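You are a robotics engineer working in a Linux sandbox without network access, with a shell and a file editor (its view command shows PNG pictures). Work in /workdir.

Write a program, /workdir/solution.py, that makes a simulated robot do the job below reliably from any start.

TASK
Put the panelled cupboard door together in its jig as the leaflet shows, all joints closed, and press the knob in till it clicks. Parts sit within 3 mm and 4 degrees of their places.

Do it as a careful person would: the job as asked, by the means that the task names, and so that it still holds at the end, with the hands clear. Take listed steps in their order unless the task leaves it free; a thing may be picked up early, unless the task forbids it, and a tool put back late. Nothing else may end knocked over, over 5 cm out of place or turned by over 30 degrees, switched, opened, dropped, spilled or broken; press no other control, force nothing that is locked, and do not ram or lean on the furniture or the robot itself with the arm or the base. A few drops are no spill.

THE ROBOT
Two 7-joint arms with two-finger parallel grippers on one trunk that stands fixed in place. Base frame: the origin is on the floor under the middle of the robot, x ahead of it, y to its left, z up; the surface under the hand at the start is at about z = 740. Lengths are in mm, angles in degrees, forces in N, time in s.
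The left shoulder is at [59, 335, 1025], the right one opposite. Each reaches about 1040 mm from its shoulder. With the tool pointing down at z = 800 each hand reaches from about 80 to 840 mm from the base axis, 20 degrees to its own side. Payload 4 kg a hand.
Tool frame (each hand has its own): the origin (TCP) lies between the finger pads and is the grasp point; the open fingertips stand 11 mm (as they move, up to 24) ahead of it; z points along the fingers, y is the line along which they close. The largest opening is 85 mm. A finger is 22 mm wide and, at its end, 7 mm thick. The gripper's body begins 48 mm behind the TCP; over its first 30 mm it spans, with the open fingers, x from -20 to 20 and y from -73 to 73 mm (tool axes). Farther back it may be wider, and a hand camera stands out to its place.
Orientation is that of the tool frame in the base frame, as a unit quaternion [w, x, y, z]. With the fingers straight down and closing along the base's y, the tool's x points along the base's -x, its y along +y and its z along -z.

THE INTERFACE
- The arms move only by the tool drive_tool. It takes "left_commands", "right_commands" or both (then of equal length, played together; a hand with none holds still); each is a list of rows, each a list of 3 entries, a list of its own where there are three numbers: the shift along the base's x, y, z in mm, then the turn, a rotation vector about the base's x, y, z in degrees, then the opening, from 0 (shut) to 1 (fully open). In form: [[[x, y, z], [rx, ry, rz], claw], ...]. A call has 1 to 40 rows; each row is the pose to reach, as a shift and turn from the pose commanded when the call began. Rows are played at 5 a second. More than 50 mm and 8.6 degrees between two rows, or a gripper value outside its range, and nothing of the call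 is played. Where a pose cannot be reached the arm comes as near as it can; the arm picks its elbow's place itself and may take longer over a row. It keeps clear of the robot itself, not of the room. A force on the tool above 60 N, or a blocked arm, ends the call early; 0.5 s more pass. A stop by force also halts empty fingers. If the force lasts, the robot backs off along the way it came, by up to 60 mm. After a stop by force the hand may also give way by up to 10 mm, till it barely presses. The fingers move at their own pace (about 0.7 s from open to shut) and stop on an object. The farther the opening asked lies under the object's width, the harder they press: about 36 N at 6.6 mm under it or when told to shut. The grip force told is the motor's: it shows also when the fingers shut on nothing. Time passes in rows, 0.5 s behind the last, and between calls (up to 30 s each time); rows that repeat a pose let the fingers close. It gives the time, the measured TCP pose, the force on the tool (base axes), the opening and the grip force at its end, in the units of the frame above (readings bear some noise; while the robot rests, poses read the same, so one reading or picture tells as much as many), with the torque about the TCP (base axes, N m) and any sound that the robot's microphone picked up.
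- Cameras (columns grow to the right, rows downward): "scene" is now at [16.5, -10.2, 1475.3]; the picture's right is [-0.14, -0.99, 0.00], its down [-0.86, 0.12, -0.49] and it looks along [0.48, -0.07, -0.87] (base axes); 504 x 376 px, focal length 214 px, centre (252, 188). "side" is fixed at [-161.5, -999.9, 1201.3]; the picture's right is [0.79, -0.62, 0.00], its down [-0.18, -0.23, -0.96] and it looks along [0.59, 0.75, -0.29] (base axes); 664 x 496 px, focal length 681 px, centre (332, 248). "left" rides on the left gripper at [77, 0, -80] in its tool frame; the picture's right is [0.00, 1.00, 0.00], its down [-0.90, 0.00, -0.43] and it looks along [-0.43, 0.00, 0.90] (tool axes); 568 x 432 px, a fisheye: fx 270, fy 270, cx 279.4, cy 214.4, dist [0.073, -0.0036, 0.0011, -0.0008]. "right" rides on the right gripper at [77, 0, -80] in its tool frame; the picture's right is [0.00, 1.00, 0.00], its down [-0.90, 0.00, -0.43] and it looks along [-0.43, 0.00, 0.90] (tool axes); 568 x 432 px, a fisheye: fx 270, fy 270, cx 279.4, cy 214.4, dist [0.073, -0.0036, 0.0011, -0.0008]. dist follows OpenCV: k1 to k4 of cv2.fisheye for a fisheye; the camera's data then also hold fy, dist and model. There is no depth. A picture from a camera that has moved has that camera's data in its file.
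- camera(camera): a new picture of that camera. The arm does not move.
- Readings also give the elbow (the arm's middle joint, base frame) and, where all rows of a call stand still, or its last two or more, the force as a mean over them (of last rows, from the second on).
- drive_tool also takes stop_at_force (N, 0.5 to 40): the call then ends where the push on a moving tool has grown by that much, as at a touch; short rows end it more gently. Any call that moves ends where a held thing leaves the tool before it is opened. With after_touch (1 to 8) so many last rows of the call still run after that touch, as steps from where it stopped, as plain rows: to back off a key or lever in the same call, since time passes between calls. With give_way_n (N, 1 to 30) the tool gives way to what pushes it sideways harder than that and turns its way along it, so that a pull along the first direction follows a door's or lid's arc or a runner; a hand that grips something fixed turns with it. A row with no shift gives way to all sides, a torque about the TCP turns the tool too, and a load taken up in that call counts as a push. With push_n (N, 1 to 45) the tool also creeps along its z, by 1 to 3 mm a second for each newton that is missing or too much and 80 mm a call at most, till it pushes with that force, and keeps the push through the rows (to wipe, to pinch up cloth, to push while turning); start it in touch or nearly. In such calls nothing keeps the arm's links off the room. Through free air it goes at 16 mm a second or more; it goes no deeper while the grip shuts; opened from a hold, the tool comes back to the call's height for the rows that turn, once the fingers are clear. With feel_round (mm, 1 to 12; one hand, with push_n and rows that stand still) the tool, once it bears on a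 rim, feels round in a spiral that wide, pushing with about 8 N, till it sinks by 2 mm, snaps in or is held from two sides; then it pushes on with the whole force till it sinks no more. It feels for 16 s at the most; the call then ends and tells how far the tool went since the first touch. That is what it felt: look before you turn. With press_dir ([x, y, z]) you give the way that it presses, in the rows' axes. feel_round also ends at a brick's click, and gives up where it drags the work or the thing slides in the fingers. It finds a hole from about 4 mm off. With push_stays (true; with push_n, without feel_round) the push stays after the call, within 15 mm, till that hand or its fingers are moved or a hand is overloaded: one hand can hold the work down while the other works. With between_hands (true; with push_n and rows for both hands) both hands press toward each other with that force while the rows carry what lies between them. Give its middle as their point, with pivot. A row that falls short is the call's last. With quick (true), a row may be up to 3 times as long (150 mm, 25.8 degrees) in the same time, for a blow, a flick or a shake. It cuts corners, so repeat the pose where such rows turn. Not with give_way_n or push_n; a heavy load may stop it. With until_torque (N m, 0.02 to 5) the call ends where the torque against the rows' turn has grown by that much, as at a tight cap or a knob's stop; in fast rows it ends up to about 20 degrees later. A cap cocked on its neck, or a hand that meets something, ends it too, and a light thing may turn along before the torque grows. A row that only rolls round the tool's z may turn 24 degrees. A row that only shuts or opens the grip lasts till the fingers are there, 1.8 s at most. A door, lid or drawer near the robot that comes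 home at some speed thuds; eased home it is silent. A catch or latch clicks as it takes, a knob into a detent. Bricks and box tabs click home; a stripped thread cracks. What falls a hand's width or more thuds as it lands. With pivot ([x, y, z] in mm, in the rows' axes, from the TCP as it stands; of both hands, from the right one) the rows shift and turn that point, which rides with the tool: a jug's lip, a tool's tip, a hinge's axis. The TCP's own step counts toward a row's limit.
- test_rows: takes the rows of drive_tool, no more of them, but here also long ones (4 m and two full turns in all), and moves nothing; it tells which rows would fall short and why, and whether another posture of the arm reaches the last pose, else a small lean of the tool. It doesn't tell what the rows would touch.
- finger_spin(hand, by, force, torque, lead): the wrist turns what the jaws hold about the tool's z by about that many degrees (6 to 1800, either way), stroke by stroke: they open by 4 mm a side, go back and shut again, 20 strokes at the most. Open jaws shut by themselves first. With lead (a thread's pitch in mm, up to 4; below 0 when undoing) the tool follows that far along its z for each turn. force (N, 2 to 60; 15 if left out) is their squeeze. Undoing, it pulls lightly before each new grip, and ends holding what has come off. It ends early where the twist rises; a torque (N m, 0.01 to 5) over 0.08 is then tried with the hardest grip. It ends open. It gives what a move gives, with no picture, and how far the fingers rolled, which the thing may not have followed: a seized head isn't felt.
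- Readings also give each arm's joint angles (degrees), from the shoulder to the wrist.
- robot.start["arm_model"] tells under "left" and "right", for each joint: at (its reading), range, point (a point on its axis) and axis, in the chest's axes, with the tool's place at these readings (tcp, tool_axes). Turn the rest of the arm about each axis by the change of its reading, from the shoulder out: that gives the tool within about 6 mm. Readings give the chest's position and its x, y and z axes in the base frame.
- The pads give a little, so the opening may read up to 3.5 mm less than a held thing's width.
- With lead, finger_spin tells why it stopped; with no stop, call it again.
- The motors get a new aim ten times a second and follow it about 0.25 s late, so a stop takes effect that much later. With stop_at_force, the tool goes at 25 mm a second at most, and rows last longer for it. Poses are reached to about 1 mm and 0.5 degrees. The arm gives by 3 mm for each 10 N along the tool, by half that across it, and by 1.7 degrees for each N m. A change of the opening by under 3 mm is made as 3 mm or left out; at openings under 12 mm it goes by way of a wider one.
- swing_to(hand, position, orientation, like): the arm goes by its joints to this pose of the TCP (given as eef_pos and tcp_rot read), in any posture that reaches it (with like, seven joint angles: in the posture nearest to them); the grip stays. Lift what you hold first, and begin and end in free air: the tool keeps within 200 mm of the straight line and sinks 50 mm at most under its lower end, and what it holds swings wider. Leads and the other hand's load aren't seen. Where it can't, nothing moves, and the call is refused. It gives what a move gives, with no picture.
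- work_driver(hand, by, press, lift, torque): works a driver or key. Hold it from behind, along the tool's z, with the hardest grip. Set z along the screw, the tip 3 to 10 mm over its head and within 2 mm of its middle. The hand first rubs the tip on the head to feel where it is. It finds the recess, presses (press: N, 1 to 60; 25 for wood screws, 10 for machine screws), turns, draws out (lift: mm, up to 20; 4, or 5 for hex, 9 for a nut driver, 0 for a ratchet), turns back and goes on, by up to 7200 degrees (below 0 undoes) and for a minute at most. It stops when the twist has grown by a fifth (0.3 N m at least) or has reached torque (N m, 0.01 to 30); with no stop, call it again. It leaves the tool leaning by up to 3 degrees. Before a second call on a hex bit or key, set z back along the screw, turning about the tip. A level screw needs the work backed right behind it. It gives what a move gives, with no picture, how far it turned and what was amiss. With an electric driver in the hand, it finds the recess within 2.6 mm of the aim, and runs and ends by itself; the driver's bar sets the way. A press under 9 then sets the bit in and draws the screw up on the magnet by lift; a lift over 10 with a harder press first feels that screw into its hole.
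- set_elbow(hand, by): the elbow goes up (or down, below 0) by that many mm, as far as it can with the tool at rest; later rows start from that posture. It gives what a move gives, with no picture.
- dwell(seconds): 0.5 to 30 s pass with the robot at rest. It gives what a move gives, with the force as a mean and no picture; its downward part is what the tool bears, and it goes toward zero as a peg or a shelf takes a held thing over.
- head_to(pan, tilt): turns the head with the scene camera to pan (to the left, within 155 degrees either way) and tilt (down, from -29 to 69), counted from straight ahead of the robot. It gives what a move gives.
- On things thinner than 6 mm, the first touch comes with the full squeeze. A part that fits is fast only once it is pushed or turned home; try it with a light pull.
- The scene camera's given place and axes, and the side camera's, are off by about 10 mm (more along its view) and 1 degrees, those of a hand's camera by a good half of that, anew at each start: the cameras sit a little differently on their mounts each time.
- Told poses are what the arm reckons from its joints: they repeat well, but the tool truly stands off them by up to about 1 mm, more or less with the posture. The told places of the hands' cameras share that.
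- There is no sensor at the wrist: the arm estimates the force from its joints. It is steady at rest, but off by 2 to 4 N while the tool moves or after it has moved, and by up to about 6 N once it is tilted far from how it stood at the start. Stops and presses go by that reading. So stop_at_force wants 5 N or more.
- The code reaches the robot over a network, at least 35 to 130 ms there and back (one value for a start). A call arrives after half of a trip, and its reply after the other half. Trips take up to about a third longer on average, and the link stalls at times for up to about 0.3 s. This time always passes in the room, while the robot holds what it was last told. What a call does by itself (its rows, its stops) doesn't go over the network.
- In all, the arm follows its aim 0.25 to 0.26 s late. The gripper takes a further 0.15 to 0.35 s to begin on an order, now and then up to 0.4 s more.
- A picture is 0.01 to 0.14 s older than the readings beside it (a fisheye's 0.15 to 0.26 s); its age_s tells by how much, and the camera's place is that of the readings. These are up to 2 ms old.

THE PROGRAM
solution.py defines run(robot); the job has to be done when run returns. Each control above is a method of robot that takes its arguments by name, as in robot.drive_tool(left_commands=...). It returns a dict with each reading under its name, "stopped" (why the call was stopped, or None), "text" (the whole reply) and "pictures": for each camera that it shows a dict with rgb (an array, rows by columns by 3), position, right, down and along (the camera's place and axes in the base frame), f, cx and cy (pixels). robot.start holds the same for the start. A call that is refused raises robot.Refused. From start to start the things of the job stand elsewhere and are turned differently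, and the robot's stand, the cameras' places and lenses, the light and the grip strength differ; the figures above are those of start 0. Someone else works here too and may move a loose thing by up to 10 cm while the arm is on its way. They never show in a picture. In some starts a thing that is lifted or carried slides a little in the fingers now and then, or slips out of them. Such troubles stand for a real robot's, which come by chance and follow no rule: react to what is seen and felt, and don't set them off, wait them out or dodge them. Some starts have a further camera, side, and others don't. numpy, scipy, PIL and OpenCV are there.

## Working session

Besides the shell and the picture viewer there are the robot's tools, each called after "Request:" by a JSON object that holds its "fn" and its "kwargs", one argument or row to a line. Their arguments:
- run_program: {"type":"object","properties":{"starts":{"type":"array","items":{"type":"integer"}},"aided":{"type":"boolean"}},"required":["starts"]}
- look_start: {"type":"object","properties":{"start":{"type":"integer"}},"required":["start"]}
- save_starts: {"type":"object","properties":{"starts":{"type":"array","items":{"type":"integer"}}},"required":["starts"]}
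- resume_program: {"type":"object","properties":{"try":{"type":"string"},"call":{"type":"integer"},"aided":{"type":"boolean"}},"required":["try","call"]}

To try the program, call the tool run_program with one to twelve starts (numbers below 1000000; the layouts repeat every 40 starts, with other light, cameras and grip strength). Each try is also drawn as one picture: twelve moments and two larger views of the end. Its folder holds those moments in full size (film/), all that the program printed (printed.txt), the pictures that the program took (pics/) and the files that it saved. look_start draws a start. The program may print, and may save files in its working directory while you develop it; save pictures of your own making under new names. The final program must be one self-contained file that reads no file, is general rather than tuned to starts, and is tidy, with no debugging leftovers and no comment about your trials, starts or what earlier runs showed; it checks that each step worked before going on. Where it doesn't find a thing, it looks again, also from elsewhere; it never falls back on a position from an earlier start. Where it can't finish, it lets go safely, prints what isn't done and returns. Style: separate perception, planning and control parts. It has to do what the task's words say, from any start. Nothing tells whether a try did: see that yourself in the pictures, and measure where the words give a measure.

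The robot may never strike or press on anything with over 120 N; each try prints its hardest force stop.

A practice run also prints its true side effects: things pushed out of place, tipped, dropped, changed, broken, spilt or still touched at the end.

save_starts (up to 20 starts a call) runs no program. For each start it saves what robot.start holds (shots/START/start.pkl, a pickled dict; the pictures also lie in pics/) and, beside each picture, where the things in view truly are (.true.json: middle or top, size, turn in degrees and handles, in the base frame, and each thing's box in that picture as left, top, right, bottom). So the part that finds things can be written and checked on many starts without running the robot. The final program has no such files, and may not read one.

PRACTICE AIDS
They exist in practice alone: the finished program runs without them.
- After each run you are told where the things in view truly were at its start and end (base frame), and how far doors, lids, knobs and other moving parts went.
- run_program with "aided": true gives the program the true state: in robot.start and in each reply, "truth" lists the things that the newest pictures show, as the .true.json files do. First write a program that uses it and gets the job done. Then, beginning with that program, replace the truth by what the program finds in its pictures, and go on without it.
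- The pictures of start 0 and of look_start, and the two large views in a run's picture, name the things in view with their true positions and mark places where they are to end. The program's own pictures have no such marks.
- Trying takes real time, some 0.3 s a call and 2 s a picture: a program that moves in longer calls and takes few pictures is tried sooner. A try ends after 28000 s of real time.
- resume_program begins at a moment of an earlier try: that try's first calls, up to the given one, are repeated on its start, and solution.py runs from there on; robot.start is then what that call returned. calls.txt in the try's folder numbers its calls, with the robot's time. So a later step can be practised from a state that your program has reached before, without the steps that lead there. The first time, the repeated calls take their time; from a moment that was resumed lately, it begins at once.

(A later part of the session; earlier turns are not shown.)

View /tmp/o.png

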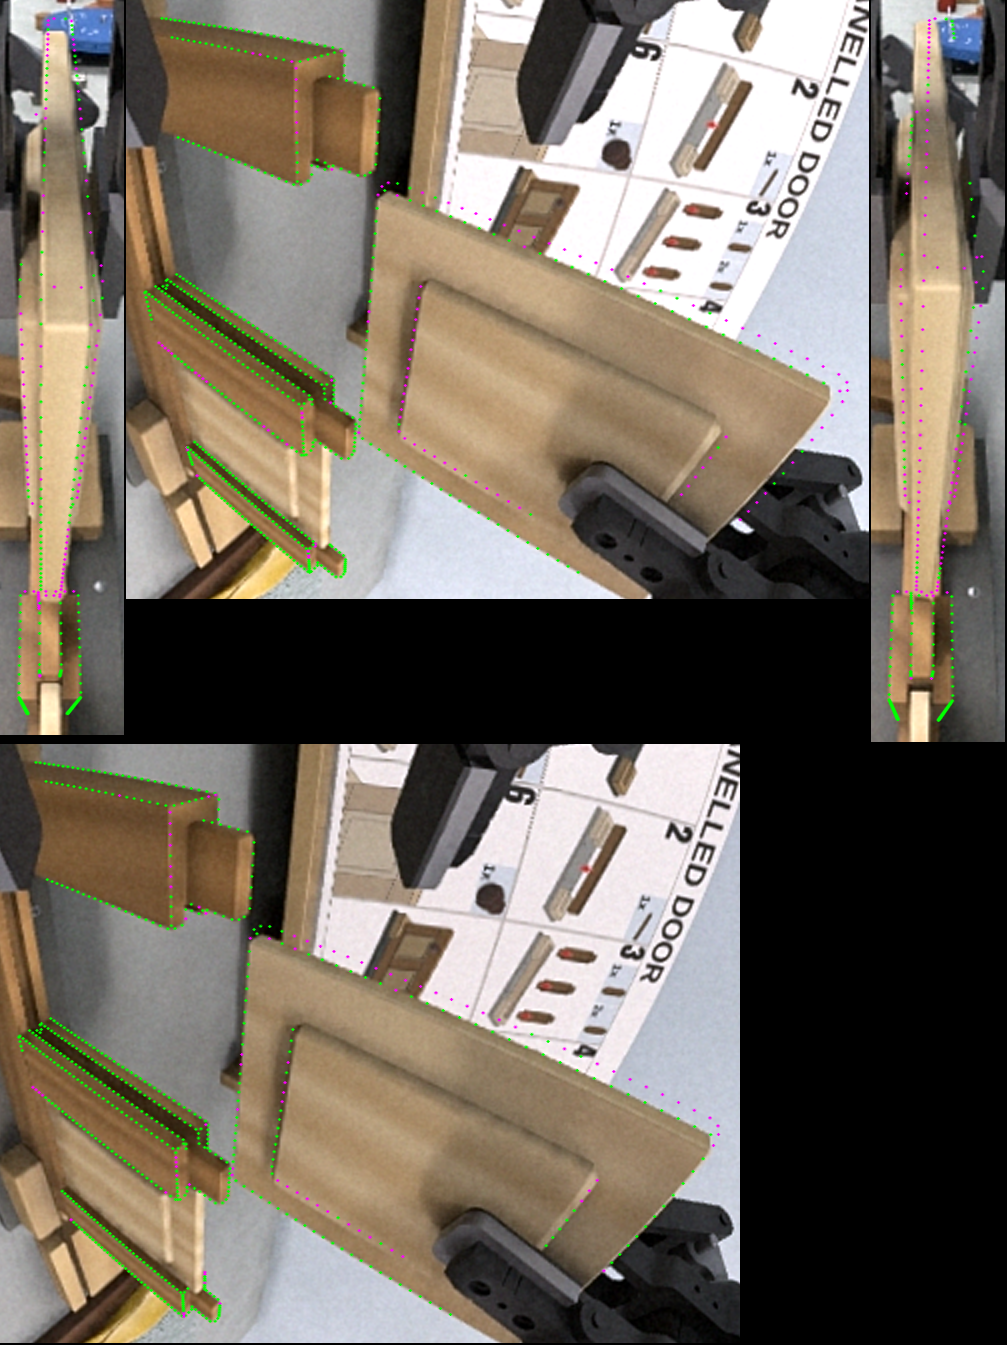

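```bash
cd /workdir && wc -l src/*.py dev/*.py && cat src/p1_geometry.py
```

```text
   342 src/p1_geometry.py
   555 src/p2_perception.py
   653 src/p3_planning.py
   239 src/p4_control.py
   467 src/p5_job.py
    32 dev/base.py
     7 dev/build.py
    61 dev/dbg.py
    80 dev/dims.py
     3 dev/ed.py
    38 dev/geo.py
    22 dev/hooks.py
    13 dev/maps.py
    67 dev/mock.py
    14 dev/mont.py
    28 dev/replay.py
    24 dev/survey0.py
    53 dev/tail.py
  2698 total
"""Assemble the panelled cupboard door in its jig and press the knob in.

Sections: geometry and models, perception, planning, control, the job.
Lengths are in mm, angles in degrees, forces in N.  Poses are 4 x 4 matrices.
"""
import itertools
from functools import lru_cache

import cv2
import numpy as np
from scipy import ndimage
from scipy.spatial import ConvexHull
from scipy.spatial.transform import Rotation

# =============================================================================
# Geometry and models
# =============================================================================

X, Y, Z = np.eye(3)


class Trouble(Exception):
    """A step did not work out."""


def unit(v):
    v = np.asarray(v, float)
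    return v / (np.linalg.norm(v, axis=-1, keepdims=True) + 1e-12)


def pose(rotation, position=(0, 0, 0)):
    T = np.eye(4)
    T[:3, :3], T[:3, 3] = rotation, position
    return T


def frame(x, z, position=(0, 0, 0)):
    """The pose with this z axis whose x axis comes nearest to the given one."""
    z = unit(z)
    y = unit(np.cross(z, x))
    return pose(np.column_stack([np.cross(y, z), y, z]), position)


def shift(vector):
    return pose(np.eye(3), vector)


def twist(six):
    return pose(Rotation.from_rotvec(np.array(six[3:], float), degrees=True).as_matrix(), six[:3])


def turn(axis, angle):
    return twist(np.r_[0, 0, 0, unit(axis) * angle])


def inv(T):
    return pose(T[:3, :3].T, -T[:3, :3].T @ T[:3, 3])


def apply(T, points):
    return np.asarray(points, float) @ T[:3, :3].T + T[:3, 3]


def about(point, T):
    """The rotation T carried out about a point."""
    return shift(point) @ T @ shift(-np.asarray(point))


def step_between(A, B):
    """Shift and rotation vector (base axes) that take pose A to pose B."""
    return B[:3, 3] - A[:3, 3], Rotation.from_matrix(B[:3, :3] @ A[:3, :3].T).as_rotvec(degrees=True)


def distance(A, B):
    """How far two poses are apart, as (mm, degrees)."""
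    return tuple(float(np.linalg.norm(v)) for v in step_between(A, B))


def between(A, B, shares):
    """Poses along the straight way from A to B."""
    move, spin = step_between(A, B)
    shares = np.asarray(shares, float)[:, None]
    poses = np.tile(np.eye(4), (len(shares), 1, 1))
    poses[:, :3, :3] = Rotation.from_rotvec(shares * spin, degrees=True).as_matrix() @ A[:3, :3]
    poses[:, :3, 3] = A[:3, 3] + shares * move
    return poses


def along_path(path, step, angle):
    """The poses of a path, at most so far apart, without its first."""
    pieces = []
    for A, B in zip(path, path[1:]):
        length, swing = distance(A, B)
        count = max(1, int(np.ceil(max(length / step, swing / angle))))
        pieces.append(between(A, B, np.arange(1, count + 1) / count))
    return np.concatenate(pieces)


class Solid:
    """A convex piece of a thing."""

    def __init__(self, vertices, material="wood"):
        self.vertices, self.material = np.asarray(vertices, float), material
        self.hull = ConvexHull(self.vertices)
        self.planes = np.unique(self.hull.equations.round(6), axis=0)

    def edges(self):
        """Each edge as its two ends and the normals of its two faces."""
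        normals = self.hull.equations[:, :3]
        for i, (corners, neighbours) in enumerate(zip(self.hull.simplices, self.hull.neighbors)):
            for k, j in enumerate(neighbours):
                if j > i and normals[i] @ normals[j] < 0.9999:
                    yield (*self.vertices[np.delete(corners, k)], normals[i], normals[j])

    def holds(self, points):
        return (points @ self.planes[:, :3].T + self.planes[:, 3]).max(1) < 0

    def hides(self, points, eye, margin=0.0):
        """Which of the points lie behind this solid as seen from the eye."""
        here = points @ self.planes[:, :3].T + self.planes[:, 3] - margin
        there = self.planes[:, :3] @ eye + self.planes[:, 3] - margin
        share = here / (here - there + 1e-9)
        enters = np.where(here > 0, np.where(there > 0, 2, share), 0).max(1)
        leaves = np.where((there > 0) & (here <= 0), share, 1).min(1)
        return enters < leaves


def block(xs, ys, zs, chamfer=0.0, material="wood"):
    corners = np.array(list(itertools.product(xs, ys, zs)), float)
    inward = np.sign(corners.mean(0) - corners) * chamfer
    return Solid(np.concatenate([corners + inward * (1 - axis) for axis in (X, Y, Z)]), material)


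def turned(profile):
    """A solid of revolution about x, from (x, radius) pairs."""
    angles = np.radians(np.arange(0, 360, 15))
    return Solid([(x, r * np.cos(a), r * np.sin(a)) for x, r in profile for a in angles])


def span(half, middle=0.0):
    return middle - half, middle + half


class Shape:
    """Solids for seeing a thing, and boxes (low corner, high corner) for keeping clear of it."""

    def __init__(self, solids, boxes=None, spacing=4.0, rings=(), has_edges=True):
        self.solids = solids
        if boxes is None:
            boxes = [(s.vertices.min(0), s.vertices.max(0)) for s in solids]
        self.boxes = np.array(boxes, float)
        self.radius = max(np.linalg.norm(s.vertices, axis=1).max() for s in solids)
        self.skin = np.concatenate([box_skin(low, high, 9.0) for low, high in self.boxes])
        if has_edges:
            rows = [self.sample(solid, spacing) for solid in solids] + list(rings)
            self.points, self.tangents, self.left, self.right = np.concatenate(rows).transpose(1, 0, 2)
            bend = (self.left * self.right).sum(1)
            self.creases = (bend < 0.3) | (bend > 0.99999)

    def sample(self, solid, spacing):
        """Points on the outer edges of a solid, with their tangents and face normals."""
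        rows = []
        for a, b, left, right in solid.edges():
            length = np.linalg.norm(b - a)
            count = max(1, round(length / spacing)) if length > 1.5 else 0
            rows += [(a + (b - a) * (k + 0.5) / count, unit(b - a), left, right) for k in range(count)]
        rows = np.array(rows)
        point, left, right = rows[:, 0], rows[:, 2], rows[:, 3]
        keep = np.ones(len(rows), bool)
        for other in self.solids:
            if other is not solid and other.material == solid.material:
                for probe in (unit(left - right), unit(right - left), left, right):
                    keep &= ~other.holds(point + 0.3 * probe - 0.02 * (left + right))
        return rows[keep]


def box_skin(low, high, spacing):
    """Points that cover the surface of a box."""
    axes = [np.linspace(a, b, int(np.ceil((b - a) / spacing)) + 1) for a, b in zip(low, high)]
    points = np.stack(np.meshgrid(*axes), -1).reshape(-1, 3)
    return points[(np.isclose(points, low) | np.isclose(points, high)).any(1)]


def ring(centre, radius, up):
    """Edge samples round the mouth of a hole that is bored along z."""
    angles = np.radians(np.arange(0, 360, 18))
    return np.array([(np.add(centre, radius * np.array([np.cos(a), np.sin(a), 0])),
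                      (-np.sin(a), np.cos(a), 0), up, up) for a in angles], float)


class Body:
    """A thing of some shape at some pose."""

    def __init__(self, kind, T, shape=None):
        self.kind, self.T = kind, T
        self.shape = shape or SHAPES[kind]

    @property
    def position(self):
        return self.T[:3, 3]

    def at(self, T):
        return Body(self.kind, T, self.shape)


# Stiles and rails have x along their length, y across it toward the groove, z through their
# thickness.  A panel has x across, y upward.  The knob has x from its head toward its pin.
WIDTH, THICKNESS = 36.0, 20.0
STILE_LENGTH, RAIL_LENGTH, RAIL_PITCH = 300.0, 110.0, 132.0
GROOVE_WIDTH, GROOVE_DEPTH = 7.6, 6.0
TENON_LENGTH, TENON_WIDTH, TENON_THICKNESS = 18.0, 23.7, 6.4
PANEL_WIDTH, PANEL_HEIGHT, PANEL_EDGE, PANEL_FIELD = 106.0, 121.0, 6.0, 13.8
HOLE_PLACE, HOLE_RADIUS = np.array([66.0, -3.0, THICKNESS / 2]), 3.7
HEAD_RADIUS, COLLAR, PIN_TIP = 14.4, 19.7, 31.5
PLATE, JIG_TOP = 11.4, 37.2
RACK_FLOOR, RACK_TOP, RACK_PITCH = 8.0, 21.8, 70.0
EASED = 0.15  # the bars' arrises are eased, so that their outlines look this much smaller


def grooved_bar(length, grooves):
    xs, edge, face = span(length / 2 - EASED), WIDTH / 2 - EASED, THICKNESS / 2 - EASED
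    core = (-edge + GROOVE_DEPTH * (grooves > 1), edge - GROOVE_DEPTH * (grooves > 0))
    return [block(xs, span(edge), (GROOVE_WIDTH / 2, face)),
            block(xs, span(edge), (-face, -GROOVE_WIDTH / 2)),
            block(xs, core, span(GROOVE_WIDTH / 2))]


def stile_shape(grooves, drilled=False):
    half = np.array([STILE_LENGTH, WIDTH, THICKNESS]) / 2
    return Shape(grooved_bar(STILE_LENGTH, grooves), [(-half, half)], 5.0,
                 [ring(HOLE_PLACE, HOLE_RADIUS, Z)] * drilled)


def rail_shape(grooves):
    half = np.array([RAIL_LENGTH, WIDTH, THICKNESS]) / 2
    tenons = np.array([half[0] + TENON_LENGTH - EASED, TENON_WIDTH / 2, TENON_THICKNESS / 2])
    ends = [block(xs, span(tenons[1]), span(tenons[2]), 0.8)
            for xs in ((half[0] - 1.5, tenons[0]), (-tenons[0], 1.5 - half[0]))]
    return Shape(grooved_bar(RAIL_LENGTH, grooves) + ends, [(-half, half), (-tenons, tenons)], 3.0)


def panel_shape():
    return Shape([block(span(PANEL_WIDTH / 2), span(PANEL_HEIGHT / 2), span(PANEL_EDGE / 2)),
                  block(span(34.1), span(43), span(PANEL_FIELD / 2), 2.3)])


def knob_shape():
    return Shape([turned([(-10.5, 5.5), (-7.9, 12), (0, HEAD_RADIUS), (3.9, 13.1), (8.9, 7)]),
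                  turned([(7.9, 7), (13.8, 7)]), turned([(13.8, 7), (17.9, 9.3), (COLLAR, 9.3)]),
                  turned([(COLLAR - 1, 3.7), (PIN_TIP - 1.5, 3.7), (PIN_TIP, 2.4)])], spacing=2.0)


def jig_shape():
    """The jig has its origin on the bench, under the middle of the door, and y along the door."""
    solids, zs = [block(span(44.8), span(171.8), (0, PLATE - 1.2), 0.0, "steel")], (PLATE - 1.4, JIG_TOP)
    for end in (-1, 1):
        solids.append(block(span(10.4), span(8.6, 159.5 * end), zs, 3.3))
        solids += [block(span(11.65, 22.25 * side), span(39.05, 129.15 * end), zs, 3.3) for side in (-1, 1)]
    return Shape(solids)


def rack_shape():
    slot = RACK_PITCH / 2
    parts = [span(55), span(slot - 3.55), (slot + 3.55, 55), (-55, -slot - 3.55)]
    heights = [(0, RACK_FLOOR)] + [(RACK_FLOOR, RACK_TOP)] * 3
    return Shape([block(xs, span(60), zs) for xs, zs in zip(parts, heights)])


def shelf_shape():
    """The shelf behind the jig, from the foot of its front edge, with room for the leaflet that leans on it."""
    solids = [block((0, 210), span(250), (62, 78))] + [block((10.4, 190), span(8.6, y), (0, 62)) for y in (-230, 230)]
    leaflet = [((x, -212, low), (210, 212, high)) for x, low, high in ((22, 78, 160), (73, 160, 250), (129, 250, 350))]
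    return Shape(solids, [(s.vertices.min(0), s.vertices.max(0)) for s in solids] + leaflet, 10.0)


def obstacle(kind, T, xs, ys, zs):
    return Body(kind, T, Shape([block(xs, ys, zs)], has_edges=False))


def make_shapes():
    return {"stile": stile_shape(0), "plain stile": stile_shape(1), "drilled stile": stile_shape(1, True),
            "rail": rail_shape(0), "end rail": rail_shape(1), "middle rail": rail_shape(2),
            "panel": panel_shape(), "knob": knob_shape(), "jig": jig_shape(), "rack": rack_shape(),
            "shelf": shelf_shape()}


SHAPES = make_shapes()
BENCH = 740.0


class Scene:
    """What stands where: the jig, things that are not to be touched, loose parts, and the door so far."""

    def __init__(self):
        self.jig = self.rack = None
        self.furniture, self.clutter, self.loose, self.door = [], [], [], {}
        self.bench = obstacle("bench", shift(Z * BENCH), (0, 1400), span(1400), (-200, 0))

    def standing(self):
        return [body for body in (self.jig, self.rack) if body] + self.furniture + list(self.door.values())

    def things(self, without=None):
        return self.standing() + [body for body in self.loose if body is not without]

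    def obstacles(self, without=None):
        return [self.bench] + self.clutter + self.things(without)


FULL_GAP = 85.0
CAMERA = frame(Y, (-0.43, 0, 0.90), (77, 0, -80))
DOWN = frame(-X, -Z)


def fingertip(gap):
    """How far the fingertips stand ahead of the TCP: the linkage moves them out as it shuts."""
    return np.sqrt(57.5 ** 2 - (gap / 2 - 5.5) ** 2) - 33.0


def finger_boxes(gap):
    tip, inner, boxes = fingertip(gap), gap / 2, []
    for half_x, (y0, y1), (z0, z1) in (
            (11, (inner, inner + 7.5), (tip - 7, tip)),
            (11, (inner, inner + 11), (tip - 20, tip - 7)),
            (11, (inner, inner + 14), (tip - 39, tip - 20)),
            (17, (inner, inner + 33), (tip - 60, tip - 39)),
            (20, (min(inner, 14), 58 + gap * 0.18), (-108, tip - 60))):
        boxes += [((-half_x, y0, z0), (half_x, y1, z1)), ((-half_x, -y1, z0), (half_x, -y0, z1))]
    return boxes


PALM_BOXES = [((-32, -38, -100), (32, 38, -70)), ((-38, -38, -200), (38, 38, -100)),
              ((-60, -22, -130), (-30, 22, -80)), ((30, -46, -195), (84, 46, -125))]
LENS_BOX = ((38, -22, -128), (102, 22, -76))


@lru_cache(maxsize=None)
def hand_shape(gap, own_view=False):
    """The gripper in its tool frame; a hand's own camera does not see its housing."""
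    boxes = finger_boxes(gap) + PALM_BOXES[:3]
    if not own_view:
        boxes += [PALM_BOXES[3], LENS_BOX, ((-44, -44, -350), (44, 44, -200))]
    return Shape([block(*zip(low, high)) for low, high in boxes], has_edges=False)
```

```bash
cd /workdir && cat src/p2_perception.py
```

```text
# =============================================================================
# Perception
# =============================================================================

class Lens:
    """What is learnt about one hand camera: how it sits on its mount, and its colour cast."""

    def __init__(self):
        self.mount = np.zeros(6)
        self.gains = np.ones(3, np.float32)


class View:
    """One picture of a hand camera, with the hands that stood in it."""

    def __init__(self, picture, lens, hands):
        self.lens, self.hands = lens, hands
        self.raw = np.asarray(picture["rgb"])
        self.told = frame(picture["right"], picture["along"], picture["position"])
        self.focal = np.array([picture["f"], picture.get("fy", picture["f"])], float)
        self.centre = np.array([picture["cx"], picture["cy"]], float)
        self.dist = np.array(picture["dist"], float)
        self.offset = np.zeros(6)

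    @property
    def T(self):
        return self.told @ twist(self.lens.mount) @ twist(self.offset)

    def colours(self, blur=0.6):
        return cv2.GaussianBlur(self.raw.astype(np.float32) * self.lens.gains, (0, 0), blur)

    def pixels(self, local):
        """Where points, given in the camera's frame, show in the fisheye picture."""
        radius = np.hypot(local[..., 0], local[..., 1]) + 1e-9
        angle = np.arctan2(radius, local[..., 2])
        bent = angle * np.polyval(np.r_[self.dist[::-1], 1], np.minimum(angle, 1.4) ** 2)
        return self.centre + self.focal * local[..., :2] * (bent / radius)[..., None]

    def project(self, points):
        return self.pixels(apply(inv(self.T), points))

    def covers(self, pixels, border=5):
        height, width = self.raw.shape[:2]
        inside = (pixels > border).all(-1) & (pixels < (width - border, height - border)).all(-1)
        return inside & (np.linalg.norm((pixels - self.centre) / self.focal, axis=-1) < 1.12)

    def sees(self, points, bodies=(), own=None):
        """Which points are in the picture with neither a hand nor one of the bodies before them."""
        seen = self.covers(self.project(points))
        for body in list(self.hands) + list(bodies):
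            margin = 2.5 if body.kind == "hand" else 0.0 if body is own else 0.4
            seen[seen] = ~hidden(points[seen], self.T[:3, 3], body, margin)
        return seen


def hidden(points, eye, body, margin):
    """Which points lie behind the body as seen from the eye."""
    to_body = inv(body.T)
    points, eye = apply(to_body, points), apply(to_body, eye)
    rays = points - eye
    nearest = eye + rays * np.clip(-(rays @ eye) / (rays * rays).sum(1), 0, 1)[:, None]
    open_rays = np.flatnonzero(np.linalg.norm(nearest, axis=1) < body.shape.radius + 2 * margin)
    result = np.zeros(len(points), bool)
    for solid in body.shape.solids:
        if not len(open_rays):
            break
        behind = solid.hides(points[open_rays], eye, margin)
        result[open_rays[behind]] = True
        open_rays = open_rays[~behind]
    return result


def lookup(image, pixels):
    """The image's values at pixel places of any array shape."""
    flat = pixels.reshape(-1, 2).astype(np.float32)
    padded = np.pad(flat, ((0, -len(flat) % 1024), (0, 0))).reshape(-1, 1024, 2)
    values = cv2.remap(image, padded, None, cv2.INTER_LINEAR, borderMode=cv2.BORDER_REPLICATE)
    return values.reshape((-1,) + image.shape[2:])[:len(flat)].reshape(pixels.shape[:-1] + image.shape[2:])


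def warmth(rgb):
    """0 on the grey bench, 1 on any wood."""
    return np.clip(((rgb[..., 0] - rgb[..., 2]) / (rgb.sum(-1) + 24) - 0.04) / 0.11, 0, 1)


def redness(rgb):
    """Hue of a warm colour: about 0.2 for yellow, 0.5 for oak and ash, 0.8 for walnut."""
    return (rgb[..., 0] - rgb[..., 1]) / np.maximum(rgb[..., 0] - rgb[..., 2], 6)


# ---- Fitting the models' edges to pictures ----------------------------------

class Free:
    """Bodies that a fit may move as one, with their spread along and about a frame's axes."""

    def __init__(self, bodies, spread, axes=None):
        self.bodies = [bodies] if isinstance(bodies, Body) else list(bodies)
        self.axes = shift(self.bodies[0].position) if axes is None else axes
        self.spread = np.array(spread, float)
        self.starts = [body.T for body in self.bodies]
        self.value = np.zeros(6)
        self.match = self.count = 0
        self.error = self.spread

    def set(self, value):
        self.value = value
        motion = self.axes @ twist(value) @ inv(self.axes)
        for body, start in zip(self.bodies, self.starts):
            body.T = motion @ start


def on_bench(place, yaw):
    """The spread of a thing that can only slide and turn on the bench."""
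    return place, place, 0.01, 0.003, 0.003, yaw


class Edges:
    """The visible edge points of one body in one view, and how the picture changes across them."""

    STEP = 0.5

    def __init__(self, view, colours, body, scene, reach):
        shape, to_camera = body.shape, inv(view.T)
        sight = unit(apply(inv(body.T), view.T[:3, 3]) - shape.points)
        facing = np.sort([(shape.left * sight).sum(1), (shape.right * sight).sum(1)], axis=0)
        outline = facing[0] < 0
        pick = np.flatnonzero((facing[1] > 0) & (outline | shape.creases & (facing[0] > 0.12)))
        outward = unit(shape.left + shape.right)
        probes = apply(body.T, shape.points[pick] + 0.15 * outward[pick])
        pick = pick[view.sees(probes, [b for b in scene if b is not body] + [body], body)]
        self.points, self.outline = apply(body.T, shape.points[pick]), outline[pick]
        self.local = apply(to_camera, self.points)
        self.rotation = to_camera[:3, :3]
        self.pixels = view.pixels(self.local)
        slope = np.stack([view.pixels(self.local + 0.1 * axis) - self.pixels for axis in np.eye(3)], -1) / 0.1
        turned_axes = (self.rotation @ body.T[:3, :3]).T
        tangents = np.einsum("nij,nj->ni", slope, shape.tangents[pick] @ turned_axes)
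        self.weight = np.clip(np.linalg.norm(tangents, axis=1) / 1.2, 0.05, 1)
        tangents = unit(tangents)
        normals = tangents[:, ::-1] * (1, -1)
        outside = np.einsum("nij,nj->ni", slope, outward[pick] @ turned_axes)
        self.normals = normals * np.where((normals * outside).sum(1) < 0, -1, 1)[:, None]
        self.gradient = np.einsum("ni,nij->nj", self.normals, slope)
        self.offsets = np.arange(-reach, reach + 0.01, self.STEP)
        self.strength = np.zeros((0, len(self.offsets)))
        if len(pick):
            self.measure(colours, tangents)

    def measure(self, colours, tangents):
        offsets = np.r_[self.offsets[0] - self.STEP, self.offsets, self.offsets[-1] + self.STEP]
        places = (self.pixels[:, None, None] + offsets[None, :, None, None] * self.normals[:, None, None]
                  + np.arange(-2, 3)[None, None, :, None] * tangents[:, None, None])
        rgb = lookup(colours, places).mean(2)
        grey, tint, warm = rgb.mean(-1), rgb[..., 0] - rgb[..., 2], warmth(rgb)
        change = np.hypot(grey[:, 2:] - grey[:, :-2], tint[:, 2:] - tint[:, :-2])
        self.strength = change / (ndimage.uniform_filter1d(grey, 9, axis=1)[:, 1:-1] + 25)
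        self.leaves_wood = (warm[:, :-2] - warm[:, 2:]) * self.outline[:, None]

    def by_body(self, free):
        """Pixels that each point moves along its normal for each of the body's six freedoms."""
        gradient = self.gradient @ self.rotation @ free.axes[:3, :3]
        arm = apply(inv(free.axes), self.points) - free.value[:3]
        return np.hstack([gradient, np.radians(np.cross(arm, gradient))])

    def by_camera(self):
        return -np.hstack([self.gradient, np.radians(np.cross(self.local, self.gradient))])

    def evidence(self):
        """How much each place along each normal looks like the edge that is sought."""
        return np.minimum(self.strength / 0.10, 1) + np.clip(self.leaves_wood / 0.25, -0.7, 1)

    def peaks(self):
        """Sub-pixel places and strengths of the edges along each normal."""
        before, here, after = self.strength[:, :-2], self.strength[:, 1:-1], self.strength[:, 2:]
        is_peak = (here > before) & (here >= after) & (here > 0.022) & (self.leaves_wood[:, 1:-1] > -0.12)
        places = self.offsets[1:-1] + self.STEP * 0.5 * (before - after) / np.minimum(before - 2 * here + after, -1e-9)
        return np.where(is_peak, places, 99.0), np.where(is_peak, np.minimum(here / 0.08, 1.5), 0.0)


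def best_move(edge_sets, slopes, spread, reach):
    """Search widely for the motion that lays the most edge points on edges of the pictures."""
    evidence = np.concatenate([e.evidence() * e.weight[:, None] for e in edge_sets]).astype(np.float32)
    slopes = np.concatenate(slopes)
    if len(slopes) < 8:
        return np.zeros(6)
    thin = slice(None, None, len(slopes) // 500 + 1)
    evidence, slopes = evidence[thin], slopes[thin]
    rows, random = np.arange(len(slopes)), np.random.default_rng(0)
    best = np.zeros((1, 6))
    for scale, blur in ((1.0, 2.0), (0.4, 1.4), (0.16, 0.9), (0.06, 0.5)):
        soft = np.pad(ndimage.gaussian_filter1d(evidence, blur / Edges.STEP, axis=1), ((0, 0), (1, 1)))
        tried = np.repeat(best, 2400 // len(best), axis=0)
        tried = np.concatenate([best, tried + random.normal(size=tried.shape) * spread * scale])
        columns = np.clip(np.rint((tried @ slopes.T + reach) / Edges.STEP) + 1, 0, soft.shape[1] - 1)
        score = soft[rows, columns.astype(int)].mean(1) * (1 - 0.008 * ((tried / spread) ** 2).sum(1))
        best = tried[np.argsort(-score)[:24]]
    return best[0]


def search(views, free, scene, reach=16, scale=1.0):
    """Bring a body from a rough pose near enough for a fit."""
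    sets = [Edges(view, view.colours(), body, scene, reach) for view in views for body in free.bodies]
    sets = [e for e in sets if len(e.points)]
    if sets:
        free.set(free.value + best_move(sets, [e.by_body(free) for e in sets], free.spread * scale, reach))


def search_camera(view, bodies, scene, spread, reach=16):
    """Move a view's camera so that the bodies lie on their edges."""
    sets = [e for e in (Edges(view, view.colours(), body, scene, reach) for body in bodies) if len(e.points)]
    if sets:
        view.offset = view.offset + best_move(sets, [e.by_camera() for e in sets], np.array(spread), reach)


ARM_SPREAD = np.array([0.5, 0.5, 0.5, 0.12, 0.12, 0.12])
MOUNT_SPREAD = np.array([6.0, 6.0, 9.0, 1.0, 1.0, 1.0])


def fit(views, frees, scene, lenses=(), windows=(2.5, 1.5, 1.0)):
    """Adjust bodies, camera places and perhaps camera mounts till models and pictures agree.

    Each free body learns the share of its edge points that found an edge, their number, and
    the likely error of its pose.
    """
    spreads = np.concatenate([f.spread for f in frees] + [ARM_SPREAD] * len(views) + [MOUNT_SPREAD] * len(lenses))
    colours = [view.colours() for view in views]
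    for window in windows:
        slopes, places, strengths, weights, owners, scales = [], [], [], [], [], []
        for v, view in enumerate(views):
            for f, free in enumerate(frees):
                for body in free.bodies:
                    edges = Edges(view, colours[v], body, scene, np.ceil(2 * window + 1))
                    if not len(edges.points):
                        continue
                    slope = np.zeros((len(edges.points), len(spreads) // 6, 6))
                    slope[:, f], slope[:, len(frees) + v] = edges.by_body(free), edges.by_camera()
                    if view.lens in lenses:
                        slope[:, len(frees) + len(views) + lenses.index(view.lens)] = edges.by_camera()
                    place, strength = edges.peaks()
                    slopes.append(slope.reshape(len(slope), -1))
                    places.append(place)
                    strengths.append(strength)
                    weights.append(edges.weight * np.where(edges.outline, 1.0, 0.5))
                    owners.append(np.full(len(slope), f))
                    scales.append(np.linalg.norm(edges.gradient, axis=1))
        if not slopes:
            return
        slopes, places, strengths, weights, owners, scales = map(
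            np.concatenate, (slopes, places, strengths, weights, owners, scales))
        values = np.concatenate([f.value for f in frees] + [v.offset for v in views] + [c.mount for c in lenses])
        change, rows = np.zeros(len(values)), np.arange(len(slopes))
        for width in window * np.array([1.0, 0.8, 0.6, 0.5, 0.4]):
            misses = places - (slopes @ change)[:, None]
            chosen = (strengths / (1 + (misses / width) ** 2) ** 2).argmax(1)
            miss = misses[rows, chosen]
            trust = weights * np.minimum(strengths[rows, chosen], 1) / (1 + (miss / width) ** 2) ** 2 / 0.6 ** 2
            stiffness = slopes.T @ (slopes * trust[:, None]) + np.diag(spreads ** -2)
            change += np.linalg.solve(stiffness, slopes.T @ (trust * miss) - (values + change) / spreads ** 2)
        values = (values + change).reshape(-1, 6)
        errors = np.sqrt(np.diag(np.linalg.inv(stiffness))).reshape(-1, 6)
        for f, free in enumerate(frees):
            free.set(values[f])
            mine = owners == f
            free.count, free.error = int(mine.sum()), errors[f]
            free.match = float((weights * (np.abs(miss) < np.maximum(0.9, 0.6 * scales)))[mine].sum()
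                               / (weights[mine].sum() + 1e-9))
        for view, value in zip(views, values[len(frees):]):
            view.offset = value
        for lens, value in zip(lenses, values[len(frees) + len(views):]):
            lens.mount = value


# ---- Finding things on the bench ---------------------------------------------

CELL = 2.0
MAP_X, MAP_Y = np.arange(230, 1010, CELL), np.arange(-680, 640, CELL)


def level_points(height):
    xs, ys = np.meshgrid(MAP_X, MAP_Y, indexing="ij")
    return np.stack([xs, ys, np.full(xs.shape, float(height))], -1)


def level_colours(view, height, bodies=()):
    """The picture laid on a level plane, and where it shows that plane."""
    points = level_points(height)
    coarse = points[::4, ::4]
    seen = view.sees(coarse.reshape(-1, 3), bodies).reshape(coarse.shape[:2])
    seen = ndimage.binary_erosion(seen, border_value=1).repeat(4, 0).repeat(4, 1)[:len(MAP_X), :len(MAP_Y)]
    steep = np.linalg.norm(points[..., :2] - view.T[:2, 3], axis=-1) < 1.9 * (view.T[2, 3] - height)
    return lookup(view.colours(0.8), view.project(points)), seen & steep


def balance(lens, views):
    """Set a camera's gains so that the bench, which fills most of its pictures, comes out grey."""
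    samples = []
    for view in views:
        rgb, seen = level_colours(view, BENCH)
        samples.append(rgb[seen & (np.abs(MAP_Y) < 330) & (np.abs(MAP_X - 600) < 220)[:, None]])
    samples = np.concatenate(samples)
    cast = np.median(samples / (samples.mean(1, keepdims=True) + 1), axis=0)
    lens.gains = (lens.gains * cast.mean() / cast).astype(np.float32)


class Slice:
    """What all views agree on at one height: wood shows only where it truly fills that level."""

    def __init__(self, views, height, bodies=()):
        layers = [level_colours(view, height, bodies) for view in views]
        rgb, seen = (np.array(part) for part in zip(*layers))
        self.seen = seen.any(0)
        warm = np.where(seen, warmth(rgb), 2.0)
        self.warm = np.where(self.seen, warm.min(0), 0).astype(np.float32)
        self.rgb = (rgb * seen[..., None]).sum(0) / np.maximum(seen.sum(0), 1)[..., None]
        hue = redness(self.rgb)
        self.oak = (self.warm * np.clip((0.20 - np.abs(hue - 0.46)) / 0.05, 0, 1)).astype(np.float32)
        self.walnut = (self.warm * np.clip((hue - 0.58) / 0.05, 0, 1)).astype(np.float32)


def stencil(rectangles, rim, yaw):
    """A kernel that scores 1 where the rectangles (xs, ys) are filled and their rim is empty."""
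    size = int((max(np.hypot(np.abs(xs).max(), np.abs(ys).max()) for xs, ys in rectangles) + rim) / CELL) + 2
    grid = np.stack(np.meshgrid(*[np.arange(-size, size + 1) * CELL] * 2, indexing="ij"), -1)
    local = grid @ turn(Z, yaw)[:2, :2]
    outside = np.min([np.maximum(np.abs(local[..., 0] - np.mean(xs)) - np.ptp(xs) / 2,
                                 np.abs(local[..., 1] - np.mean(ys)) - np.ptp(ys) / 2) for xs, ys in rectangles], 0)
    inner = np.clip(-outside / CELL, 0, 1)
    outer = np.clip(outside / CELL - 0.5, 0, 1) * (outside < rim)
    return (inner / inner.sum() - outer / outer.sum()).astype(np.float32)


def best_matches(image, rectangles, yaws, count=1, rim=12.0, apart=25.0, least=0.4):
    """The places on a map that fit an outline best, as (score, pose on the floor)."""
    scores = np.array([cv2.filter2D(image, -1, stencil(rectangles, rim, yaw), borderType=cv2.BORDER_CONSTANT)
                       for yaw in yaws])
    best, found, places = scores.max(0), [], level_points(0)
    while len(found) < count and best.max() > least:
        cell = np.unravel_index(best.argmax(), best.shape)
        T = shift(places[cell]) @ turn(Z, yaws[scores[(slice(None), *cell)].argmax()])
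        found.append((float(best[cell]), T))
        best[footprint(T, rectangles, apart)] = 0
    return found


def footprint(T, rectangles, margin):
    """The map's cells within a margin of rectangles that lie at this pose."""
    local = apply(inv(T), level_points(T[2, 3]))
    return np.any([(np.abs(local[..., 0] - np.mean(xs)) < np.ptp(xs) / 2 + margin)
                   & (np.abs(local[..., 1] - np.mean(ys)) < np.ptp(ys) / 2 + margin) for xs, ys in rectangles], 0)


def outline(shape, first=0):
    return [((low[0], high[0]), (low[1], high[1])) for low, high in shape.boxes[first:]]


def find_jig(views):
    """A rough pose of the jig from views whose cameras are not yet calibrated."""
    layers = [level_colours(view, BENCH + JIG_TOP - 4) for view in views]
    wood = sum(warmth(rgb) * seen for rgb, seen in layers) / np.maximum(sum(seen for _, seen in layers), 1)
    found = best_matches(wood.astype(np.float32), outline(SHAPES["jig"], 1), np.arange(-24, 25, 3.0), rim=20, least=0.3)
    return Body("jig", shift(Z * BENCH) @ found[0][1]) if found else None


def calibrate(views, jig, lenses):
    """Learn the cameras' mounts and the jig's pose from views of the jig from many sides."""
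    free = Free(jig, on_bench(8, 2))
    for spread in ([6, 6, 8, 0.7, 0.7, 1.5], [2, 2, 3, 0.3, 0.3, 0.5]):
        for view in views:
            search_camera(view, [jig], [jig], spread)
        fit(views, [free], [jig], lenses, (2.5,))
        for view in views:
            view.offset = np.zeros(6)
    fit(views, [free], [jig], lenses)
    return free.match


FLAT = on_bench(3, 2.5)
RACKED = (1, 3, 0.1, 0.1, 1.2, 0.6)
ANYHOW = (4, 4, 4, 7, 7, 5)
SURE = 0.6


def nearest_views(views, body, things, count=6):
    """The views that show most of a body, and largest."""
    others = [thing for thing in things if thing is not body]
    points = apply(body.T, body.shape.skin[::len(body.shape.skin) // 24 + 1])
    worth = [view.sees(points, others).mean() / np.linalg.norm(view.T[:3, 3] - body.position) for view in views]
    return [views[k] for k in np.argsort(worth)[::-1][:count] if worth[k] > 0]


def locate(views, body, things, spread, axes=None, reach=16):
    """Fit a body to the views from a rough pose; gives the share of its edges that were found."""
    views = nearest_views(views, body, things)
    free = Free(body, spread, axes)
    if reach:
        search(views, free, things, reach)
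    fit(views, [free], things)
    return free.match if free.count > 20 else 0.0


def looseness(part):
    """How far a part may be from where it was last seen, by the way it rests."""
    if part.kind == "knob":
        return 2, 2, 0.3, 2, 2, 5
    if np.abs(part.T[2, :3]).max() < 0.999:
        return (2,) * 6
    return RACKED if part.kind == "panel" and abs(part.T[2, 2]) < 0.5 else FLAT


def likeliest(views, guesses, things):
    """Of several (body, spread, handicap) guesses, the body that fits best, if any does."""
    scored = [(locate(views, body, things, spread), handicap, body) for body, spread, handicap in guesses]
    scored = [(match - handicap, body) for match, handicap, body in scored if match > SURE]
    return max(scored, key=lambda pair: pair[0])[1] if scored else None


def find_furniture(views, scene):
    """Find the shelf behind the jig and the rack beside it."""
    shelf = Body("shelf", scene.jig.T @ shift((210, 30, 0)))
    locate(views, shelf, [scene.jig], on_bench(10, 1))
    scene.furniture = [shelf]
    level = Slice(views, BENCH + RACK_TOP - 4)
    guesses = best_matches(level.oak, outline(SHAPES["rack"])[:1], np.arange(-20, 21, 5.0), count=3, least=0.3)
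    for _, T in guesses:
        rack = Body("rack", shift(Z * BENCH) @ T)
        if locate(views, rack, scene.standing() + racked_panels(rack), on_bench(5, 2.5)) > SURE:
            scene.rack = rack
            return


def racked_panels(rack):
    return [Body("panel", rack.T @ frame(-Y, -X, (x, 0, RACK_FLOOR + PANEL_HEIGHT / 2))) for x in span(RACK_PITCH / 2)]


def bar_guesses(kind, T):
    """A bar whose outline is at T lies flat, or stands on its edge, or leans on something."""
    return [(Body(kind, shift(Z * (BENCH + THICKNESS / 2)) @ T), FLAT, 0.0),
            (Body(kind, shift(Z * (BENCH + WIDTH / 2)) @ T @ turn(X, 90)), FLAT, 0.05),
            (Body(kind, shift(Z * (BENCH + THICKNESS / 2 + 6)) @ T), ANYHOW, 0.1)]


def find_bars(views, image, kind, count, things):
    """Up to so many stiles or rails on a map of wood; what is found is wiped off the map."""
    found, shape = [], outline(SHAPES[kind])
    for _, T in best_matches(image, shape, np.arange(0, 180, 3.0), count + 2, apart=8, least=0.45):
        if len(found) == count:
            break
        guesses = bar_guesses(kind, T)
        bar = guesses[0][0]
        if locate(views, bar, things + found, FLAT) < 0.82:
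            bar = likeliest(views, guesses, things + found)
        if bar:
            found.append(bar)
            image[footprint(bar.T if abs(bar.T[2, 2]) > 0.7 else T, shape, 5)] = 0
    return found


KNOB_LYING = shift(Z * (BENCH + 14)) @ turn(Y, 14)


def knob_guesses(place):
    """A knob whose blot is at this place lies with its pin to some side, or stands on its head."""
    centre = shift(np.r_[place[:2], 0])
    lying = [centre @ turn(Z, yaw) @ shift(-5 * X) @ KNOB_LYING for yaw in range(0, 360, 45)]
    standing = centre @ shift(Z * (BENCH + 10.5)) @ turn(Y, -90)
    return [(Body("knob", T), (3, 3, 1.5, 6, 6, 16), 0.0) for T in lying] + [(Body("knob", standing), (3, 3, 1, 3, 3, 1), 0.0)]


def blots(mask, least, most=np.inf):
    """The map's cells of each connected patch whose area lies between the bounds."""
    labels, count = ndimage.label(ndimage.binary_opening(mask))
    patches = [labels == k + 1 for k in range(count)]
    return sorted((p for p in patches if least < p.sum() * CELL ** 2 < most), key=np.sum, reverse=True)


def knob_places(level, unexplained):
    patches = blots((level.warm > 0.35) & unexplained, 160, 1500)
    patches = [p for p in patches if level.walnut[p].mean() > 0.5 * level.warm[p].mean()]
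    return [level_points(BENCH + 12)[patch].mean(0) for patch in patches]


def unexplained(scene, margin):
    """The part of the map, before the shelf's back, that no known thing covers."""
    free = np.broadcast_to((MAP_X < scene.jig.position[0] + 260)[:, None], (len(MAP_X), len(MAP_Y))).copy()
    for body in scene.things():
        for low, high in body.shape.boxes[body.kind == "jig":]:
            corners = apply(body.T, list(itertools.product(*zip(low, high))))
            if corners[:, 2].min() < BENCH + 30:
                free &= ~footprint(*floor_rectangle(corners), margin)
    return free


def floor_rectangle(points):
    """The smallest rectangle on the floor under the points, as a pose and an outline."""
    centre, size, angle = cv2.minAreaRect(points[:, :2].astype(np.float32))
    return shift((*centre, 0)) @ turn(Z, angle), [(span(size[0] / 2), span(size[1] / 2))]


def find_clutter(level, scene):
    """Boxes round everything coloured on the bench that is not a known thing."""
    clutter = []
    for patch in blots((level.warm > 0.4) & unexplained(scene, 9), 300):
        T, [(xs, ys)] = floor_rectangle(level_points(0)[patch])
        height = 48 if min(xs[1], ys[1]) > 40 else 24
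        clutter.append(obstacle("clutter", shift(Z * BENCH) @ T, span(xs[1] + 2), span(ys[1] + 2), (0, height)))
    return clutter


# ---- Telling the parts apart -------------------------------------------------

def edge_face(bar, side, across):
    """Points on one of a bar's two long edges: stations along it by the given places across it."""
    reach = bar.shape.boxes[0, 1, 0] - 8
    grid = np.broadcast_arrays(np.linspace(-reach, reach, 24)[:, None], side * (WIDTH / 2 + 0.1), np.array(across)[None])
    return apply(bar.T, np.stack(grid, -1))


def groove_sign(views, bar, side, things):
    """Whether an edge is grooved (1) or plain (-1); 0 where no view shows it well enough."""
    across = np.arange(-8, 8.1, 0.5)
    points, votes = edge_face(bar, side, across), []
    for view in views:
        pixels = view.project(points)
        along, over = unit(np.gradient(pixels[:, 16], axis=0)), pixels[:, -1] - pixels[:, 0]
        tall = np.abs(over[:, 0] * along[:, 1] - over[:, 1] * along[:, 0])
        good = (tall > 12) & view.sees(points[:, ::8].reshape(-1, 3), things, bar).reshape(len(points), -1).all(1)
        if good.sum() >= 6:
            shade = np.log(lookup(view.colours(0.4), pixels[good]).mean((0, 2)) + 6)
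            votes.append((tall[good].mean(), groove_depth(across, shade)))
    if not votes:
        return 0
    depth = max(votes)[1]
    return 1 if depth > 0.3 else -1 if depth < 0.12 else 0


def groove_depth(across, shade):
    """How much darker the middle of an edge gets than the line between its lips."""
    lips = [shade[np.abs(across - place) <= 1].mean() for place in (-6, 6)]
    return float((np.interp(across, (-6, 6), lips) - shade)[np.abs(across) <= 3.5].max())


def hole_sign(views, stile, things):
    """Whether the stile, if it lies so, shows its hole (1), plainly does not (-1), or that is unseen (0)."""
    angles = np.radians(np.arange(0, 360, 45))
    circle = np.column_stack([np.cos(angles), np.sin(angles), 0 * angles])
    points = apply(stile.T, HOLE_PLACE + 0.2 * Z + np.concatenate([1.2 * circle, 7.5 * circle]))
    shades = []
    for view in views:
        sight = view.T[:3, 3] - points.mean(0)
        if unit(sight) @ stile.T[:3, 2] > 0.5 and np.linalg.norm(sight) < 400 and view.sees(points, things, stile).all():
            grey = lookup(view.colours(0.4), view.project(points)).mean(1)
            shades.append(grey[:8].mean() / np.median(grey[8:]))
    return 0 if not shades else 1 if np.median(shades) < 0.75 else -1
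```

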